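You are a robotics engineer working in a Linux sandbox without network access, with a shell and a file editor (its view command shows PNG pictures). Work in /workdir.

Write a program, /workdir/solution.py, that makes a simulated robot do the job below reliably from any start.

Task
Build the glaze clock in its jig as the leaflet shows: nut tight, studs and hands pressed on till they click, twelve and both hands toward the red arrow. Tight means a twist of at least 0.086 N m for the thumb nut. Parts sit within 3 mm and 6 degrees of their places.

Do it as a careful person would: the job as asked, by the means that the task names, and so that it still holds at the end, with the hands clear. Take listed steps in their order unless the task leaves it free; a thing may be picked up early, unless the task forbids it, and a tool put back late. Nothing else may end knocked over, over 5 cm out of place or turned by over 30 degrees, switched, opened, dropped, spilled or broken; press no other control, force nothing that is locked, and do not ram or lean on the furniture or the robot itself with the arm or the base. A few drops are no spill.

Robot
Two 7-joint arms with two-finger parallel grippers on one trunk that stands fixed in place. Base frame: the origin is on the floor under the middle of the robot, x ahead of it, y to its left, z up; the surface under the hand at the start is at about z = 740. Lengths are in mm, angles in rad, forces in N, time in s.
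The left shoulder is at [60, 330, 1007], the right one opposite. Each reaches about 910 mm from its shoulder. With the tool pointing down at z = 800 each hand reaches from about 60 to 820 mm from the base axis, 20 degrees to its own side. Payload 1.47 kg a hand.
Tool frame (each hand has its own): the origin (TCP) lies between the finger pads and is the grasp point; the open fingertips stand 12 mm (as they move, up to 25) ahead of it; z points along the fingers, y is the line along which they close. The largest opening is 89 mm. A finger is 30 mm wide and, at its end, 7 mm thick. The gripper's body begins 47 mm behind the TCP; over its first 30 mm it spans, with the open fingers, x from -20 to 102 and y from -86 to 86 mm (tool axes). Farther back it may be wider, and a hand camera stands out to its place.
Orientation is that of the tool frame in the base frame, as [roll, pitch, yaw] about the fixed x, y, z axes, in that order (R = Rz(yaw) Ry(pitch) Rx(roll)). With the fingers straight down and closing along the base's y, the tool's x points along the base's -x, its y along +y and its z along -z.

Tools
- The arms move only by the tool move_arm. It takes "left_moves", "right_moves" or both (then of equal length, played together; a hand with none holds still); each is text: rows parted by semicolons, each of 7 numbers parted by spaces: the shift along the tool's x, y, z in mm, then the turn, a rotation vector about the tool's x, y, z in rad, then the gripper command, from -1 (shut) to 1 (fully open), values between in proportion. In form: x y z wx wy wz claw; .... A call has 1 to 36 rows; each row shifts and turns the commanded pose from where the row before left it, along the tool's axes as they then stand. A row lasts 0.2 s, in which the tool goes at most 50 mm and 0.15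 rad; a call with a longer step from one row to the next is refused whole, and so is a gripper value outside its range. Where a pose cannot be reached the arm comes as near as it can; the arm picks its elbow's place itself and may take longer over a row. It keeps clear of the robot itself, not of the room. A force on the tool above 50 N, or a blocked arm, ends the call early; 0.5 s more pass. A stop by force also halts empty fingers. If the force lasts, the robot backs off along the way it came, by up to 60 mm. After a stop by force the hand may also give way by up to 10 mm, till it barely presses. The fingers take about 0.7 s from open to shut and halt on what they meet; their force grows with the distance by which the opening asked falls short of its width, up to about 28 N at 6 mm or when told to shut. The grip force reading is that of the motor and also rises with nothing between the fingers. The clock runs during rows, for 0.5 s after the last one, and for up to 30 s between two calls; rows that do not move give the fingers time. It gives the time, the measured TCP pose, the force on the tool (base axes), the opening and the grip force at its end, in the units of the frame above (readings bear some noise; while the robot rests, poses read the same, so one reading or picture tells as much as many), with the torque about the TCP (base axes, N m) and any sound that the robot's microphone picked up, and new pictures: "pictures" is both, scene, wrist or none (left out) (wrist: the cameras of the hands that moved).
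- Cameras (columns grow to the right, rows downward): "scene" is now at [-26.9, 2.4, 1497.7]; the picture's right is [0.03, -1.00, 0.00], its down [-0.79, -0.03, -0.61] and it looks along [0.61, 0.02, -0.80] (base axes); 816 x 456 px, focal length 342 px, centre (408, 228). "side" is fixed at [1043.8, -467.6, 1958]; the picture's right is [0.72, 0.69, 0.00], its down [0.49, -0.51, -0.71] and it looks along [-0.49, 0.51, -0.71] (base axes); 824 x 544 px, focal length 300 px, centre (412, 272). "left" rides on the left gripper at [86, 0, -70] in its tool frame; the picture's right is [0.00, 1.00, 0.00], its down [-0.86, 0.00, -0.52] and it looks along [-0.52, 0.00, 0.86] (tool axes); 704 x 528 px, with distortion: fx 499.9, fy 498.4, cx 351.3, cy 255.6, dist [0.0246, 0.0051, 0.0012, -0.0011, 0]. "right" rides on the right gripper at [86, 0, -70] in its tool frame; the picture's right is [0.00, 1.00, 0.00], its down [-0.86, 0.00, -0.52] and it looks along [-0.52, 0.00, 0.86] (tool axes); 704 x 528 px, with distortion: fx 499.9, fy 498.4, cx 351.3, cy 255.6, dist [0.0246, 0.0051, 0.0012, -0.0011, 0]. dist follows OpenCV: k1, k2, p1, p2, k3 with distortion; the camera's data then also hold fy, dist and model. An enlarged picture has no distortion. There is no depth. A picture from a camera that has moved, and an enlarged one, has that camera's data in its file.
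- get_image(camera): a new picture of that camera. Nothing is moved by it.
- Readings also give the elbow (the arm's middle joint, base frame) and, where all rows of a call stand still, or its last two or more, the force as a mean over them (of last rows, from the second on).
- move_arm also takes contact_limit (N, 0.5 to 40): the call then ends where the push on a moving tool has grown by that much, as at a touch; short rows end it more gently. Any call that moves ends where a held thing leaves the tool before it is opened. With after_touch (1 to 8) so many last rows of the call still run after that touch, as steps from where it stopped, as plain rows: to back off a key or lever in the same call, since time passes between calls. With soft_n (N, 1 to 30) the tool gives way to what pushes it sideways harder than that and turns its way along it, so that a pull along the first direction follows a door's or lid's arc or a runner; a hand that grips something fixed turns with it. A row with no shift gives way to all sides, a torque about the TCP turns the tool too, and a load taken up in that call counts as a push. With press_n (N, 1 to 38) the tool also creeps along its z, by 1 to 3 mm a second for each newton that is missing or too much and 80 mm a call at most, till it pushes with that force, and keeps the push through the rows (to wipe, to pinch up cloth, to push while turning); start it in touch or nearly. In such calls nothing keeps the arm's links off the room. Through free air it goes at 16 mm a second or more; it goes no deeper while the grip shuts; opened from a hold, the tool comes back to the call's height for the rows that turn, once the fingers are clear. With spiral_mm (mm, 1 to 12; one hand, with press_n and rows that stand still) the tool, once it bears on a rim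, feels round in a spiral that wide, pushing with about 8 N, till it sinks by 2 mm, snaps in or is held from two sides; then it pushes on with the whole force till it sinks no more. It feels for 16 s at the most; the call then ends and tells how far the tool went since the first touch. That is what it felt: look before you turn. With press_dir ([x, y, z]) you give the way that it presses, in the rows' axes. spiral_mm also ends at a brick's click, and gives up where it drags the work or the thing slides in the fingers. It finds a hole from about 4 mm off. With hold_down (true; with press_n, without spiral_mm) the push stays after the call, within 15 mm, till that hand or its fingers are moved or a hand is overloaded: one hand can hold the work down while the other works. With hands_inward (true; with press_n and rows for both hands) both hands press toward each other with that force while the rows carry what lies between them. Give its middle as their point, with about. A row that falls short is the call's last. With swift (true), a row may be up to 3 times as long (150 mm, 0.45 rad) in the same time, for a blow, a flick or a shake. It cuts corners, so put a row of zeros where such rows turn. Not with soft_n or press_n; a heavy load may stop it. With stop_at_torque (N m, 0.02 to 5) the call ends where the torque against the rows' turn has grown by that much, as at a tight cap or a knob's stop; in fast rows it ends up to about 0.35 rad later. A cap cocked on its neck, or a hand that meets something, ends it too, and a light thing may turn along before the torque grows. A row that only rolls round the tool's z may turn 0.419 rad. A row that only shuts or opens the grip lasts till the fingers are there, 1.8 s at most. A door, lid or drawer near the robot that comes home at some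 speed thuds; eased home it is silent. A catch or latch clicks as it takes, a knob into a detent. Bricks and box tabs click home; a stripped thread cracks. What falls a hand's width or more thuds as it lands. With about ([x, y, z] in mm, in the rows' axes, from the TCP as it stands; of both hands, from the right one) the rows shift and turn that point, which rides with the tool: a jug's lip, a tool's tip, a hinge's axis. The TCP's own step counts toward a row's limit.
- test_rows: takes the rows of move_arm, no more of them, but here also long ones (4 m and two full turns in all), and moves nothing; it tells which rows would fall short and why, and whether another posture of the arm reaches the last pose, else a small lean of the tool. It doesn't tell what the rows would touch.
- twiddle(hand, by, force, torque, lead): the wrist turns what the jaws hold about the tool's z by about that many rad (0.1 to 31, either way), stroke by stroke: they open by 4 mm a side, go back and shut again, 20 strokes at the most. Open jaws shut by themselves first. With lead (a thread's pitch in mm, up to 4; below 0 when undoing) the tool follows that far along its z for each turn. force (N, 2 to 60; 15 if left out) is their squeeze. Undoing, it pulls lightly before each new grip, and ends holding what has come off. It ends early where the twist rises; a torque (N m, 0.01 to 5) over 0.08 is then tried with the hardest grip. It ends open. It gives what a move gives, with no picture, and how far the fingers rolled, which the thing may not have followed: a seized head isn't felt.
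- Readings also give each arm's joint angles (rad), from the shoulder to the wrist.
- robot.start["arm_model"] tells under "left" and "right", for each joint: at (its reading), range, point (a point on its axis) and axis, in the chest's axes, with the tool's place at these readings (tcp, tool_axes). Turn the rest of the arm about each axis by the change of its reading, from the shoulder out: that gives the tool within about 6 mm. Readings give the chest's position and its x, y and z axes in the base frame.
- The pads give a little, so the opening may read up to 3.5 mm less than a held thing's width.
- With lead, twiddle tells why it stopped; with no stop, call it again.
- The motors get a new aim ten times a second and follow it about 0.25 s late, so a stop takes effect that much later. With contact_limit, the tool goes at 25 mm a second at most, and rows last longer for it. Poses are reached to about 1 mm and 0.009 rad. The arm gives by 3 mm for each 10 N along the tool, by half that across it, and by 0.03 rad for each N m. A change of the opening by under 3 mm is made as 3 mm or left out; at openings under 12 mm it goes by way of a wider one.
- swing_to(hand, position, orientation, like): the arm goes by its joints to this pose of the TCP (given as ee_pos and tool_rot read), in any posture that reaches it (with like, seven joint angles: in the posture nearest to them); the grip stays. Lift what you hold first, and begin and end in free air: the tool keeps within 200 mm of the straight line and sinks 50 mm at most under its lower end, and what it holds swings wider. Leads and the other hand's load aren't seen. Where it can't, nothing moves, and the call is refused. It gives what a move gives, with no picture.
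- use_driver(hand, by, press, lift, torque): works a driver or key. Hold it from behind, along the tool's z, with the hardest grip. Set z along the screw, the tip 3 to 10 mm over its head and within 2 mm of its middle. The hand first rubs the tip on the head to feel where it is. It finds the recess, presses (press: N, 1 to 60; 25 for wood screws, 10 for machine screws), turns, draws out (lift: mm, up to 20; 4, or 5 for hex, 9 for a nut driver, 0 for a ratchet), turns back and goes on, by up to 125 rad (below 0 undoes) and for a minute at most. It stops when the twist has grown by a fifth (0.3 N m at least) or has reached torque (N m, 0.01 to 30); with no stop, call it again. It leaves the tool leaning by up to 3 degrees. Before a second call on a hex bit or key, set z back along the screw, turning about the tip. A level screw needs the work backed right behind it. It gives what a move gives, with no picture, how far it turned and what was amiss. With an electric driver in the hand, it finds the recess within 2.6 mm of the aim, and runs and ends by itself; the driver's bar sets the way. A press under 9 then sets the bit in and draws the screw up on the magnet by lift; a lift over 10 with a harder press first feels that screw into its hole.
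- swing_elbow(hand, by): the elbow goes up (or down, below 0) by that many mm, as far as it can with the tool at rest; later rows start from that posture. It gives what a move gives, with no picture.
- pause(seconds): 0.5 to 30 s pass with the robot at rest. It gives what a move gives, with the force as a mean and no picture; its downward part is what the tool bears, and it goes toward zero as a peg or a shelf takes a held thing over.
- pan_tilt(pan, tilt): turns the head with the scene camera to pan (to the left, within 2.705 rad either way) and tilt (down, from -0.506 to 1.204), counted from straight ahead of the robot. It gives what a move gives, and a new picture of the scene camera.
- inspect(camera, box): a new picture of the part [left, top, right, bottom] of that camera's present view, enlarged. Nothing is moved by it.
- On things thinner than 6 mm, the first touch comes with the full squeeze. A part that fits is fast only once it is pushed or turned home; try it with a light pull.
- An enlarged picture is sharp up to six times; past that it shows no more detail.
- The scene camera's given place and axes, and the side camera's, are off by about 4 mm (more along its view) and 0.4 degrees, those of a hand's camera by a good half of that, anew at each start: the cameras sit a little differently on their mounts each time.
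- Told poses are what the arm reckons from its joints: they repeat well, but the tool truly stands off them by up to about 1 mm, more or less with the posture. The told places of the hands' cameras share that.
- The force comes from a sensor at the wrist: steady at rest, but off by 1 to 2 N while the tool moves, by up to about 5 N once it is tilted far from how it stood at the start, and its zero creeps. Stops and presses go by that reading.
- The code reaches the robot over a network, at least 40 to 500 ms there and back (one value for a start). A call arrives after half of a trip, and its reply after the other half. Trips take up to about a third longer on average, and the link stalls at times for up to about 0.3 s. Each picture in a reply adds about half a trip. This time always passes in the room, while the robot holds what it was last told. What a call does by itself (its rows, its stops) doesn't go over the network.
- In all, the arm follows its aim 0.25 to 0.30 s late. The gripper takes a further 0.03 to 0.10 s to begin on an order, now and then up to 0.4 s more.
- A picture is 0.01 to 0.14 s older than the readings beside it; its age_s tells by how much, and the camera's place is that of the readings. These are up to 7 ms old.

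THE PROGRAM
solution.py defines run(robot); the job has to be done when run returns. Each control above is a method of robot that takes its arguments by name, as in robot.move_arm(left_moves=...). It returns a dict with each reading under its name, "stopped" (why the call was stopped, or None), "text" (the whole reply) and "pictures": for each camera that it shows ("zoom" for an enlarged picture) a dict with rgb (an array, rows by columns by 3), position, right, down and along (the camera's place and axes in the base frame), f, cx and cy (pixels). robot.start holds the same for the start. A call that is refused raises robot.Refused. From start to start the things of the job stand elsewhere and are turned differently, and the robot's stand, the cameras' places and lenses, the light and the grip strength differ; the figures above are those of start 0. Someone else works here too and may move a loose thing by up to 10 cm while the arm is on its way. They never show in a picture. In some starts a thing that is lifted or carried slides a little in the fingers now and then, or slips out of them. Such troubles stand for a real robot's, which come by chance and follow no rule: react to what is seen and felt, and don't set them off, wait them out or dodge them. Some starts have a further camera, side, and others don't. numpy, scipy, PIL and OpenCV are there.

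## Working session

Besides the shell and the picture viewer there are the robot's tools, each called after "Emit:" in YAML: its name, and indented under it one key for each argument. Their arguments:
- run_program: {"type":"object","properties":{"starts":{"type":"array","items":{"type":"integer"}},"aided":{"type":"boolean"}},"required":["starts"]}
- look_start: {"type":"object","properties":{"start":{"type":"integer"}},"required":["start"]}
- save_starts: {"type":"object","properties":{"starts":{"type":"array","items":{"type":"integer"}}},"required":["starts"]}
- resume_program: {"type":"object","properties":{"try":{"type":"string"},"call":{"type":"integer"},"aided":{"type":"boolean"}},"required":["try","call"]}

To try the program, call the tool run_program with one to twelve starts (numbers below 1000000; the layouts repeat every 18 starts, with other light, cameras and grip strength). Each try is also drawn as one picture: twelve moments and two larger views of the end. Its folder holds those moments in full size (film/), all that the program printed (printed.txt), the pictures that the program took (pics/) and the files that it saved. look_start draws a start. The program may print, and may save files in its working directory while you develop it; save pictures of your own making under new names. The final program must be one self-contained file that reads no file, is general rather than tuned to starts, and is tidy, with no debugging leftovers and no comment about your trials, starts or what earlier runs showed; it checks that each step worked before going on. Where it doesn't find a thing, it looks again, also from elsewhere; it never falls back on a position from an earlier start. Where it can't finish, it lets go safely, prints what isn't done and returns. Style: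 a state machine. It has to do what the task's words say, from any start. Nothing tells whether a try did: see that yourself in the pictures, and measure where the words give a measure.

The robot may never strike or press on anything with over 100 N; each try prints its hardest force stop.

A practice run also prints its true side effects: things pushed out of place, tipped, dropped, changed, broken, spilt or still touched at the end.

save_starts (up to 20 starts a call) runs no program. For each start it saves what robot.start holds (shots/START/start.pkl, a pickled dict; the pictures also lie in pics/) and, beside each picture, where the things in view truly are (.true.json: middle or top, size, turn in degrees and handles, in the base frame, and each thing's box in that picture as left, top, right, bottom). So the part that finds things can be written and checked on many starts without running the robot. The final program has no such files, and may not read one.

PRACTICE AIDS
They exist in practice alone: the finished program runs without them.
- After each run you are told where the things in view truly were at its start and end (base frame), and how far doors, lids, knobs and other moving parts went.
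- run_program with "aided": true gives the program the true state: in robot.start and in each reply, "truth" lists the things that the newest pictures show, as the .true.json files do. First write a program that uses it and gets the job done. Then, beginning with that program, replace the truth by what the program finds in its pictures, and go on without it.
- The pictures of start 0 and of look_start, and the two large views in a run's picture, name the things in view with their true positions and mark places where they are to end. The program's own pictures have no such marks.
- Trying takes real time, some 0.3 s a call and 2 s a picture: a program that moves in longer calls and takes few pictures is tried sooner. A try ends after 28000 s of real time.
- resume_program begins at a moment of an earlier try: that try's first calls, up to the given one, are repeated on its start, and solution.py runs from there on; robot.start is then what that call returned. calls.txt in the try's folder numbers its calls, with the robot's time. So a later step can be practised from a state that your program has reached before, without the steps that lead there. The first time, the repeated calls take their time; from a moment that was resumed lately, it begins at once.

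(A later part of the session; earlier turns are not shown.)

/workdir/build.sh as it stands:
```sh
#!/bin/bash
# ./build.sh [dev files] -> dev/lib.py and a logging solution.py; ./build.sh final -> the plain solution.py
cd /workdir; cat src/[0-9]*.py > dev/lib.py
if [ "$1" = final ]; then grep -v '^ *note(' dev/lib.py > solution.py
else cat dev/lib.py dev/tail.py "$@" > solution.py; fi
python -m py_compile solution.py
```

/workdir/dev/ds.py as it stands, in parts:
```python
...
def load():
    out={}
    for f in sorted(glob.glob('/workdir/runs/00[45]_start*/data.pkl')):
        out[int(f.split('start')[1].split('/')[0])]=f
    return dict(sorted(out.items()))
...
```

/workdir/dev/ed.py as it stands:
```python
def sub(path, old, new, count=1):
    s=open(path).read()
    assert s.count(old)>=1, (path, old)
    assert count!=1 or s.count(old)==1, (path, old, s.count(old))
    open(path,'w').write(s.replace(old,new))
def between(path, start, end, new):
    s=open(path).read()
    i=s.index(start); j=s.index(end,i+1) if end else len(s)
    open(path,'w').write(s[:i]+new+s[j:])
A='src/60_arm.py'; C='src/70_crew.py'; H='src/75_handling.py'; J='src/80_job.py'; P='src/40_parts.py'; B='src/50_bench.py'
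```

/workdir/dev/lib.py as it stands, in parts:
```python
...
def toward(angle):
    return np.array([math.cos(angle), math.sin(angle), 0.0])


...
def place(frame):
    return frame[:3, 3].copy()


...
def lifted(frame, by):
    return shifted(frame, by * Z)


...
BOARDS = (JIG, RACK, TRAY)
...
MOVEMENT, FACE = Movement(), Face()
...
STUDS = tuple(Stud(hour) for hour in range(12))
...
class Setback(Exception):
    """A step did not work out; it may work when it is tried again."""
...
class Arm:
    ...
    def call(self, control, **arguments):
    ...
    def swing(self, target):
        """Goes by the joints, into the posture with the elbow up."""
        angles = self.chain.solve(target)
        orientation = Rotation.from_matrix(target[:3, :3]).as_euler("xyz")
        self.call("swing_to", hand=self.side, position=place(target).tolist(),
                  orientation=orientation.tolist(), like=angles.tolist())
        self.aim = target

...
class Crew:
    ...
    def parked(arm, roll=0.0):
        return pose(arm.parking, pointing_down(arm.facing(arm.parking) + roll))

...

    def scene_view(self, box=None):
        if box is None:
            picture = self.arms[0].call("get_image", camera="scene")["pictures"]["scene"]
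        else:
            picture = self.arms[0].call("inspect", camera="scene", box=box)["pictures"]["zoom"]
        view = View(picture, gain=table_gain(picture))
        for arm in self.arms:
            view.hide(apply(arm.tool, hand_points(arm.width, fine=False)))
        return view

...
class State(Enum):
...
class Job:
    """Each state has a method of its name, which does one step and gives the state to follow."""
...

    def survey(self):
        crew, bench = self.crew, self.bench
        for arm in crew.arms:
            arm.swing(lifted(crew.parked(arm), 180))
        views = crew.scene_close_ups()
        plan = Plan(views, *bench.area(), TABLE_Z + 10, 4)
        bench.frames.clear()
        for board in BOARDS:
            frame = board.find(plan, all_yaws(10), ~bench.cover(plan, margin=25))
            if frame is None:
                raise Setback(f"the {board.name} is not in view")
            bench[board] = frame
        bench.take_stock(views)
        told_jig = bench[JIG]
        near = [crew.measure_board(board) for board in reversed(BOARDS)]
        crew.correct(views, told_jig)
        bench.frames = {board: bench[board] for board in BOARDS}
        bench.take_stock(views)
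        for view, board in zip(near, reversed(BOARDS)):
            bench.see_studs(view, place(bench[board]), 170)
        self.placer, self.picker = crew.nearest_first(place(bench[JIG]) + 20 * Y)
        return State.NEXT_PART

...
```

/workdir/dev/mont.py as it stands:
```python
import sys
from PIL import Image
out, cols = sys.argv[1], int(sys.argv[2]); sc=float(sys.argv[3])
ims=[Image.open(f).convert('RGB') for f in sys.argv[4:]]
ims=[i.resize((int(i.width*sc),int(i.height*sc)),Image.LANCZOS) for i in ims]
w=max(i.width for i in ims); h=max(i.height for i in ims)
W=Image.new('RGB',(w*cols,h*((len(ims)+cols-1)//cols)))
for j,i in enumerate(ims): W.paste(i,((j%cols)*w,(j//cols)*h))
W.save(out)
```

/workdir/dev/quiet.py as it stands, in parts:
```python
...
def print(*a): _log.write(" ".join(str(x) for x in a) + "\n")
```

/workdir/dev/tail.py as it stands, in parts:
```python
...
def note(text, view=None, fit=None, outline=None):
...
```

```bash
cd /workdir; python dev/sum.py 039 10; ./build.sh final && cp solution.py dev/final_039.py; for d in runs/039_*; do ls $d/*final*.jpg; done > /tmp/finals; python dev/mont.py /tmp/m.png 4 0.5 $(cat /tmp/finals)
```

```text
039_start100 t=1376.7 shifts=10 rubs=4 faceyaw=[-0.002]..[0.019] hands=['[0.019, -0.001, 0.003]']
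039_start101 t=1372.2 shifts=12 rubs=6 faceyaw=[0.002]..[-0.021] hands=['[-0.021, 0.001, -0.007]']
  L155 t120.7 TAKE_STUD pink stud: the right arm fell short of its goal
039_start102 t=1334.6 shifts=9 rubs=3 faceyaw=[0.004]..[0.013] hands=['[0.013, -0.005, -0.004]']
039_start103 t=1507.8 shifts=16 rubs=4 faceyaw=[-0.006]..[-0.017] hands=['[-0.017, -0.003, -0.008]']
  L369 t486.3 TAKE_STUD yellow stud: the yellow stud is no longer where it was
  L1088 t1296.3 PRESS_HOME brown stud: heard: pop
  L1102 t1302.7 PUSH_HOME tan stud
  L1128 t1322.6 PUSH_HOME brown stud
039_start104 t=1337.5 shifts=9 rubs=15 faceyaw=[-0.004]..[-0.052] hands=['[-0.052, -0.004, -0.01]']
  L209 t321.5 TAKE_STUD red stud: the fingers met something beside the red stud
039_start105 t=1497.6 shifts=9 rubs=8 faceyaw=[0.002]..[0.014] hands=['[0.014, 0.01, -0.002]']
  L183 t189.4 SEARCH brown stud
039_start106 t=1728.3 shifts=12 rubs=1 faceyaw=[-0.011]..[-0.004] hands=['[-0.004, -0.004, -0.008]']
  L111 t104.0 TAKE_STUD blue stud: the fingers met something beside the blue stud
  L165 t183.2 TAKE_STUD blue stud: the fingers met something beside the blue stud
  L178 t199.1 SEARCH blue stud
  L196 t209.1 LOCATE blue stud: the blue stud does not show from near
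  L427 t648.4 TAKE_STUD red stud: the red stud is no longer where it was
039_start107 t=1285.1 shifts=7 rubs=6 faceyaw=[-0.009]..[0.013] hands=['[0.013, -0.002, 0.004]']
039_start108 t=1383.7 shifts=5 rubs=11 faceyaw=[0.004]..[-0.002] hands=['[-0.002, -0.002, -0.005]']
039_start109 t=1418.5 shifts=10 rubs=7 faceyaw=[-0.008]..[-0.001] hands=['[-0.001, -0.002, -0.008]']
039_start110 t=1268.3 shifts=10 rubs=3 faceyaw=[0.0]..[-0.006] hands=['[-0.006, 0.002, -0.001]']
  L879 t1016.1 TAKE_STUD tan stud: the tan stud is no longer where it was
039_start99 t=1317.9 shifts=9 rubs=6 faceyaw=[0.006]..[-0.035] hands=['[-0.035, -0.002, -0.011]']
  L313 t449.3 TAKE_STUD orange stud: the orange stud is no longer where it was
```

View /tmp/m.png

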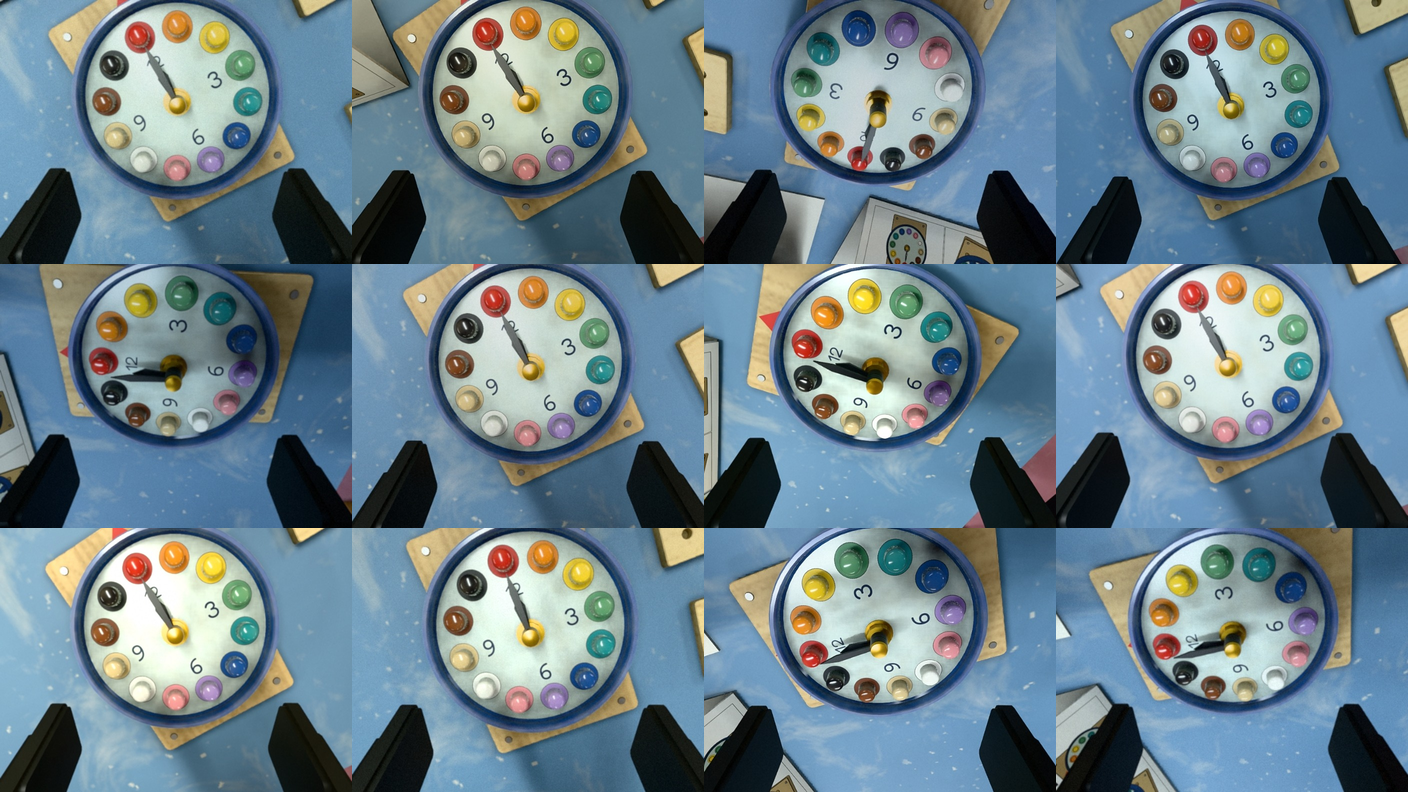

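```bash
cd /workdir && for s in 104 99 101 100; do echo "-- $s"; awk '/^== /{st=$2" "$3} /face shift/{printf "%s:%s  ", substr(st,1,1) substr($0,0,0) (split(st,a," ")?a[2]:""), $NF} END{print ""}' runs/039_start$s/log.txt; done; for r in 022 031 039; do for d in runs/${r}_*; do grep -h "^ *yaw " $d/log.txt | sed 's/.*\[//; s/,.*//' ; done; done | sort -g | tr '\n' ' '
```

```text
-- 104
Swasher:-0.004  Cwasher:-0.004  Snut:-0.003  Cnut:-0.051  Sred:-0.053  Cred:-0.051  Sorange:-0.051  Corange:-0.049  Syellow:-0.050  Cyellow:-0.055  Sgreen:-0.053  Cgreen:-0.058  Steal:-0.055  Cteal:-0.052  Sblue:-0.050  Cblue:-0.046  Spurple:-0.052  Cpurple:-0.047  Spink:-0.047  Cpink:-0.043  Swhite:-0.041  Cwhite:-0.036  Stan:-0.037  Ctan:-0.038  Sbrown:-0.036  Cbrown:-0.023  Sblack:-0.021  Cblack:-0.029  Shour:-0.029  Chour:-0.053  Sminute:-0.054  Cminute:-0.052  Iminute:-0.052  
-- 99
Swasher:0.006  Cwasher:0.006  Snut:0.005  Cnut:-0.023  Sred:-0.023  Cred:-0.025  Sorange:-0.024  Corange:-0.022  Syellow:-0.023  Cyellow:-0.022  Sgreen:-0.020  Cgreen:-0.021  Steal:-0.019  Cteal:-0.019  Sblue:-0.017  Cblue:-0.016  Spurple:-0.020  Cpurple:-0.020  Spink:-0.018  Cpink:-0.019  Swhite:-0.018  Cwhite:-0.017  Stan:-0.017  Ctan:-0.017  Sbrown:-0.015  Cbrown:-0.021  Sblack:-0.016  Cblack:-0.024  Shour:-0.023  Chour:-0.025  Sminute:-0.025  Cminute:-0.034  Iminute:-0.035  
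-- 101
Swasher:0.002  Cwasher:0.003  Snut:0.002  Cnut:-0.025  Sred:-0.029  Cred:-0.029  Sorange:-0.028  Corange:-0.024  Syellow:-0.026  Cyellow:-0.023  Sgreen:-0.022  Cgreen:-0.021  Steal:-0.020  Cteal:-0.021  Sblue:-0.024  Cblue:-0.017  Spurple:-0.022  Cpurple:-0.020  Spink:-0.018  Cpink:-0.020  Swhite:-0.018  Cwhite:-0.016  Stan:-0.017  Ctan:-0.018  Sbrown:-0.012  Cbrown:-0.016  Sblack:-0.021  Cblack:-0.023  Shour:-0.017  Chour:-0.017  Sminute:-0.018  Cminute:-0.018  Iminute:-0.021  
-- 100
Swasher:-0.002  Cwasher:0.000  Snut:-0.001  Cnut:0.021  Sred:0.017  Cred:0.012  Sorange:0.009  Corange:0.020  Syellow:0.016  Cyellow:0.020  Sgreen:0.021  Cgreen:0.017  Steal:0.023  Cteal:0.023  Sblue:0.020  Cblue:0.030  Spurple:0.023  Cpurple:0.029  Spink:0.030  Cpink:0.032  Swhite:0.033  Cwhite:0.033  Stan:0.033  Ctan:0.033  Sbrown:0.035  Cbrown:0.033  Sblack:0.035  Cblack:0.022  Shour:0.024  Chour:0.020  Sminute:0.021  Cminute:0.020  Iminute:0.019  
-0.052 -0.035 -0.032 -0.026 -0.024 -0.023 -0.023 -0.021 -0.02 -0.018 -0.018 -0.017 -0.014 -0.011 -0.011 -0.006 -0.004 -0.002 -0.001 0.002 0.003 0.006 0.009 0.011 0.011 0.013 0.013 0.014 0.015 0.015 0.017 0.019 0.022 0.025 
```

```bash
cd /workdir && python - <<'EOF'
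import pickle
s=pickle.load(open('shots/0/start.pkl','rb')); print([k for k in s]); print(s.get('head pan, tilt'))
import glob
print([pickle.load(open(f,'rb')).get('head pan, tilt') for f in sorted(glob.glob('shots/*/start.pkl'))])
EOF
sed -n 105,130p runs/039_start106/log.txt | cut -c1-150; sed -n 160,200p runs/039_start106/log.txt | cut -c1-150
```

```text
['stopped', 'text', 'time_s', 'left_ee_pos', 'left_tool_rot', 'left_ft_force', 'left_wrist_torque', 'left_width', 'left_grip_force', 'left_joint angles', 'left_elbow', 'right_ee_pos', 'right_tool_rot', 'right_ft_force', 'right_wrist_torque', 'right_width', 'right_grip_force', 'right_joint angles', 'right_elbow', 'chest position', 'chest axes', 'head pan, tilt', 'pictures', 'arm_model']
[0.033, 0.92]
[[0.033, 0.92], [-0.01, 0.901], [0.173, 0.955], [-0.049, 0.993], [-0.003, 0.894], [0.168, 0.955], [0.152, 0.902], [0.096, 0.932], [0.038, 0.974], [0.173, 1.025], [0.091, 1.028], [-0.044, 0.965], [0.157, 0.901], [-0.075, 0.908], [-0.028, 1.026], [-0.063, 0.979], [-0.012, 0.904], [-0.051, 0.955], [0.098, 0.949]]
   98.1 r move1  p[589.5, -92.2, 797.2] w51.9 g0 F[-0.1, 0.0, 0.3] q[0.3, -0.2, 0.8] e34 
n009_take_blue_stud share 0.45/73 at [593.9 -80.8 748. ]
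      moved by [1.24 0.4  0.  ]
   100.6 r move1  p[589.8, -92.5, 797.2] w24.0 g0 F[0.2, -0.1, -0.2] q[0.3, -0.2, 0.8] e35 
   101.8 r move1  p[590.4, -91.8, 787.9] w24.0 g0 F[-0.1, 0.0, 0.3] q[0.2, -0.2, 0.8] e33 
   104.0 r move7 {'contact_limit': 5.0} p[590.1, -91.6, 776.2] w24.0 g0 F[-0.6, -0.3, 0.4] q[0.2, -0.2, 0.8] e33 stopped in row 6 (right hand): the fo
!! the fingers met something beside the blue stud
== RECOVER blue stud
   105.4 r move1  p[590.8, -91.7, 816.1] w24.0 g0 F[0.1, -0.1, -0.3] q[0.3, -0.2, 0.9] e32 
== NEXT_PART blue stud
== LOCATE blue stud
   108.6 r move11  p[559.3, -96.7, 827.9] w88.9 g0 F[0.1, 0.0, -0.1] q[0.1, -0.1, 0.3] e7 
      saw blue stud [592.9 -81.3 751.8] axis [-0.48 -0.77 -0.42] merit 0.72 score 1.46
      saw purple stud [610.8 -84.8 748. ] axis [ 0.99 -0.1  -0.03] merit 0.94 score 1.58
      saw white stud [ 528.3 -141.3  748. ] axis [-0.82  0.58 -0.03] merit 0.94 score 1.41
      saw tan stud [ 545. -102.  748.] axis [ 0.8  -0.6  -0.03] merit 0.95 score 1.61
      saw black stud [ 660.4 -131.1  755.1] axis [ 0.21  0.1  -0.97] merit 0.72 score 1.46
n010_located_blue_stud at [592.9 -81.3 751.8]
== TAKE_STUD blue stud
      grip for blue stud cost 3.9 -> 21.3 room -1.2 right slide 0.0 width 17.8 gap 5 lean 0.00 roll -2.29
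      grip for purple stud cost 3.4 -> 28.7 room -2.5 right slide 0.0 width 20.7 gap 5 lean 0.00 roll 1.07
== NUDGE blue stud
   123.2 r move12  p[299.7, -529.9, 960.7] w88.9 g0 F[0.3, -0.1, -0.5] q[-0.3, -0.2, 1.1] e54 
   128.0 l move15  p[585.7, -76.4, 822.5] w0.0 g22 F[0.3, 0.1, 0.0] q[0.8, -0.7, 1.2] e87 
   129.9 l move1  p[585.3, -77.5, 822.3] w0.0 g22 F[0.7, 0.4, 0.0] q[0.8, -0.7, 1.2] e87 
   131.1 l move1  p[584.2, -77.7, 821.4] w0.0 g22 F[0.3, 0.3, 0.1] q[0.8, -0.7, 1.2] e91 
n012_take_blue_stud share 0.72/71 at [599.3 -82.1 748. ]
      moved by [-0.46  0.03  0.  ]
   179.4 r move1  p[591.4, -92.1, 800.9] w20.9 g0 F[0.1, 0.1, 0.0] q[0.9, 0.0, -0.2] e127 
   180.7 r move1  p[590.6, -92.2, 791.1] w20.9 g0 F[0.3, 0.0, 0.2] q[0.8, -0.0, -0.3] e130 
   183.2 r move7 {'contact_limit': 5.0} p[590.7, -91.8, 777.0] w20.9 g0 F[-0.2, -0.7, 0.5] q[0.8, -0.0, -0.3] e132 stopped in row 7 (right hand): the 
!! the fingers met something beside the blue stud
== RECOVER blue stud
   184.3 r move1  p[590.3, -92.8, 816.5] w20.9 g0 F[0.4, 0.0, 0.3] q[0.9, -0.0, -0.2] e126 
   189.1 r move18  p[298.8, -529.7, 959.8] w20.9 g0 F[0.0, -0.1, -0.1] q[2.3, -0.7, 1.4] e205 
   193.7 r swin  p[299.6, -530.4, 960.3] w20.9 g0 F[-0.2, 0.0, -0.1] q[-0.0, -0.0, 1.1] e2 
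== NEXT_PART blue stud
== LOCATE blue stud
   199.1 r move18  p[601.2, -93.0, 835.5] w88.9 g0 F[-0.1, -0.1, -0.1] q[0.4, -0.3, 0.9] e48 
      saw blue stud [600.4 -81.3 748. ] axis [-0.64 -0.77 -0.03] merit 0.63 score 1.04
      saw purple stud [611.7 -84.1 748. ] axis [ 0.99 -0.1  -0.03] merit 0.96 score 1.15
      saw white stud [ 529.1 -140.4  748. ] axis [-0.82  0.58 -0.03] merit 0.90 score 1.17
      saw black stud [ 661.3 -130.4  755.1] axis [ 0.22  0.12 -0.97] merit 0.86 score 1.57
n013_not_seen_blue_stud
== SEARCH blue stud
   204.3 r move12  p[577.9, -91.8, 953.1] w88.9 g0 F[0.0, -0.1, 0.2] q[0.3, -0.1, 0.7] e10 
      saw orange stud [421.8 -78.9 748. ] axis [-0.4   0.91 -0.03] merit 0.94 score 1.36
      saw yellow stud [419.9 -94.  748. ] axis [-0.41 -0.91 -0.03] merit 0.95 score 1.56
      saw blue stud [599.3 -82.7 748. ] axis [-0.64 -0.76 -0.03] merit 0.83 score 1.53
      saw purple stud [610.9 -85.1 748. ] axis [ 1.   -0.09 -0.03] merit 0.95 score 1.47
      saw pink stud [374.3 -59.9 748. ] axis [ 0.39 -0.92 -0.03] merit 0.35 score 0.38
      saw white stud [ 528.1 -141.7  748. ] axis [-0.81  0.59 -0.03] merit 0.95 score 1.39
      saw tan stud [ 544.8 -102.5  748. ] axis [ 0.8  -0.59 -0.03] merit 0.96 score 1.54
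      saw black stud [ 660.5 -131.5  755.1] axis [ 0.21  0.09 -0.97] merit 0.69 score 1.29
n014_search_blue_stud at [599.3 -82.7 748. ]
== LOCATE blue stud
   209.1 r move12  p[601.6, -92.6, 836.2] w88.9 g0 F[0.0, -0.2, -0.4] q[0.4, -0.3, 0.9] e47 
      saw blue stud [599.3 -81.3 748. ] axis [-0.83 -0.56 -0.03] merit 0.65 score 0.79
      saw purple stud [611.5 -84.1 748. ] axis [ 1.   -0.09 -0.03] merit 0.96 score 1.14
      saw white stud [ 528.7 -140.5  748. ] axis [-0.82  0.58 -0.03] merit 0.89 score 1.23
      saw black stud [ 661.2 -130.4  755.1] axis [ 0.22  0.12 -0.97] merit 0.86 score 1.55
n015_not_seen_blue_stud
!! the blue stud does not show from near
== RECOVER blue stud
   211.4 r move1  p[601.1, -92.8, 875.3] w88.9 g0 F[-0.1, -0.6, -0.5] q[0.4, -0.2, 1.0] e44 
== NEXT_PART blue stud
== LOCATE blue stud
```

```bash
cd /workdir && cat > /tmp/e.py <<'EOF'
import sys; sys.path.insert(0,'dev')
from ed import *
sub(J,'''    def survey(self):
        crew, bench = self.crew, self.bench
        for arm in crew.arms:
            arm.swing(lifted(crew.parked(arm), 180))
''','''    def survey(self):
        """Finds the boards and the loose parts; each further try looks with the head turned."""
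        crew, bench = self.crew, self.bench
        for arm in crew.arms:
            arm.swing(lifted(crew.parked(arm), 180))
        if self.setbacks[None]:
            aside = 0.15 * toward(2.4 * self.setbacks[None])[:2]
            crew.turn_head(*(self.robot.start["head pan, tilt"] + aside))
''')
sub(C,'''    def scene_view(self, box=None):
''','''    def turn_head(self, pan, tilt):
        self.arms[0].call("pan_tilt", pan=float(pan), tilt=float(tilt))

    def scene_view(self, box=None):
''')
EOF
python /tmp/e.py && cat > dev/x_head.py <<'EOF'


_survey = Job.survey
def _x_survey(self):
    state = _survey(self)
    note("!! ## survey " + str(self.setbacks[None]) + " " + " ".join(f"{getattr(t, 'name')[:4]}{np.round(place(self.bench[t])[:2]).astype(int).tolist()}" for t in (*BOARDS, MOVEMENT, FACE) if t in self.bench.frames) + f" studs {sum(s in self.bench.frames for s in STUDS)}")
    if self.setbacks[None] < 4:
        raise Setback("again")
    return state
Job.survey = _x_survey
LEAFLET_ORDER = LEAFLET_ORDER[:1]
Job.inspect = lambda self: State.FINISH
EOF
./build.sh dev/x_head.py && python dev/lint.py
```

```text
blank runs []
2793 lines
```

Emit:
run_program:
  starts: [28,32]

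```text
start 28: the program ran to its end; ended at 174 s after 123 calls; force stops 0; side effects: none; picture: runs/040_start28/film.png
truly, at the start (base frame, mm): clock movement middle [397.0, 52.0, 765.0], turned 63.0 degrees; clock face middle [538.0, 371.0, 750.0], turned 33.0 degrees; brass washer middle [420.0, -118.0, 759.0], turned -87.0 degrees; thumb nut middle [422.0, -164.0, 762.0], turned -87.0 degrees; hour stud middle [651.0, 137.0, 750.0], turned -119.0 degrees; hour stud middle [687.0, 35.0, 748.0], turned -20.0 degrees; hour stud middle [719.0, -153.0, 748.0], turned 86.0 degrees; hour stud middle [696.0, -28.0, 748.0], turned -36.0 degrees; hour stud middle [430.0, 165.0, 748.0], turned 148.0 degrees; hour stud middle [700.0, 22.0, 748.0], turned 153.0 degrees; hour stud middle [705.0, -119.0, 748.0], turned 16.0 degrees; hour stud middle [533.0, -76.0, 748.0], turned -4.0 degrees; hour stud middle [512.0, 152.0, 748.0], turned -31.0 degrees; hour stud middle [507.0, -345.0, 748.0], turned -61.0 degrees; hour stud middle [571.0, -340.0, 748.0], turned -155.0 degrees; hour stud middle [476.0, -315.0, 748.0], turned -95.0 degrees
truly, at the end (base frame, mm): clock movement middle [574.0, 51.0, 777.0], turned -90.0 degrees; clock face middle [538.0, 371.0, 750.0], turned 33.0 degrees; brass washer middle [420.0, -118.0, 759.0], turned -87.0 degrees; thumb nut middle [422.0, -164.0, 762.0], turned -87.0 degrees; hour stud middle [651.0, 137.0, 750.0], turned -119.0 degrees; hour stud middle [687.0, 35.0, 748.0], turned -20.0 degrees; hour stud middle [719.0, -153.0, 748.0], turned 86.0 degrees; hour stud middle [696.0, -28.0, 748.0], turned -36.0 degrees; hour stud middle [430.0, 165.0, 748.0], turned 148.0 degrees; hour stud middle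 [700.0, 22.0, 748.0], turned 153.0 degrees; hour stud middle [705.0, -119.0, 748.0], turned 16.0 degrees; hour stud middle [533.0, -76.0, 748.0], turned -4.0 degrees; hour stud middle [512.0, 152.0, 748.0], turned -31.0 degrees; hour stud middle [507.0, -345.0, 748.0], turned -61.0 degrees; hour stud middle [571.0, -340.0, 748.0], turned -155.0 degrees; hour stud middle [476.0, -315.0, 748.0], turned -95.0 degrees
The clock is built.

start 32: the program ran to its end; ended at 156 s after 107 calls; force stops 0; side effects: none; picture: runs/040_start32/film.png
truly, at the start (base frame, mm): clock movement middle [452.0, 277.0, 765.0], turned 172.0 degrees; clock face middle [664.0, 502.0, 750.0], turned -179.0 degrees; brass washer middle [525.0, 24.0, 759.0], turned -90.0 degrees; thumb nut middle [525.0, -22.0, 762.0], turned -90.0 degrees; hour stud middle [752.0, 230.0, 748.0], turned 136.0 degrees; hour stud middle [502.0, 281.0, 748.0], turned -90.0 degrees; hour stud middle [460.0, -158.0, 748.0], turned 42.0 degrees; hour stud middle [537.0, 61.0, 748.0], turned -34.0 degrees; hour stud middle [638.0, -222.0, 751.0], turned 87.0 degrees; hour stud middle [761.0, -78.0, 748.0], turned 66.0 degrees; hour stud middle [644.0, -191.0, 748.0], turned -84.0 degrees; hour stud middle [773.0, -121.0, 749.0], turned -36.0 degrees; hour stud middle [455.0, 167.0, 748.0], turned 81.0 degrees; hour stud middle [404.0, 18.0, 748.0], turned 7.0 degrees; hour stud middle [773.0, 45.0, 748.0], turned 75.0 degrees; hour stud middle [704.0, -167.0, 748.0], turned 118.0 degrees
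truly, at the end (base frame, mm): clock movement middle [623.0, 199.0, 777.0], turned -90.0 degrees; clock face middle [664.0, 502.0, 750.0], turned -179.0 degrees; brass washer middle [525.0, 24.0, 759.0], turned -90.0 degrees; thumb nut middle [525.0, -22.0, 762.0], turned -90.0 degrees; hour stud middle [752.0, 230.0, 748.0], turned 136.0 degrees; hour stud middle [502.0, 281.0, 748.0], turned -90.0 degrees; hour stud middle [460.0, -158.0, 748.0], turned 42.0 degrees; hour stud middle [537.0, 61.0, 748.0], turned -34.0 degrees; hour stud middle [638.0, -222.0, 751.0], turned 87.0 degrees; hour stud middle [761.0, -78.0, 748.0], turned 66.0 degrees; hour stud middle [644.0, -191.0, 748.0], turned -84.0 degrees; hour stud middle [773.0, -121.0, 749.0], turned -36.0 degrees; hour stud middle [455.0, 167.0, 748.0], turned 81.0 degrees; hour stud middle [404.0, 18.0, 748.0], turned 7.0 degrees; hour stud middle [773.0, 45.0, 748.0], turned 75.0 degrees; hour stud middle [704.0, -167.0, 748.0], turned 118.0 degrees
The clock is built.
```

```bash
cd /workdir && grep -h "!!" runs/040_*/log.txt | grep -v again | cut -c1-170; ./build.sh && cp solution.py dev/solution_041.py
```

```text
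!! ## survey 0 jig[564, 50] rack[614, -195] tray[442, -185] move[402, 46] face[536, 373] studs 12
!! ## survey 1 jig[564, 50] rack[614, -195] tray[442, -184] move[402, 46] face[536, 373] studs 12
!! ## survey 2 jig[564, 50] rack[614, -195] tray[442, -184] move[400, 46] face[536, 373] studs 12
!! ## survey 3 jig[564, 51] rack[613, -195] tray[442, -185] move[400, 47] face[539, 373] studs 12
!! ## survey 4 jig[564, 50] rack[614, -195] tray[442, -185] move[402, 46] face[536, 373] studs 12
!! ## survey 0 jig[616, 199] rack[666, -46] tray[546, -45] move[450, 285] face[663, 501] studs 12
!! ## survey 1 jig[616, 199] rack[666, -46] tray[546, -46] move[450, 285] face[663, 501] studs 12
!! ## survey 2 jig[616, 199] rack[666, -47] tray[546, -46] move[450, 283] face[665, 501] studs 12
!! ## survey 3 jig[616, 198] rack[666, -46] tray[547, -46] move[450, 282] face[663, 501] studs 12
!! ## survey 4 jig[616, 199] rack[667, -47] tray[546, -46] move[450, 285] face[663, 501] studs 12
```

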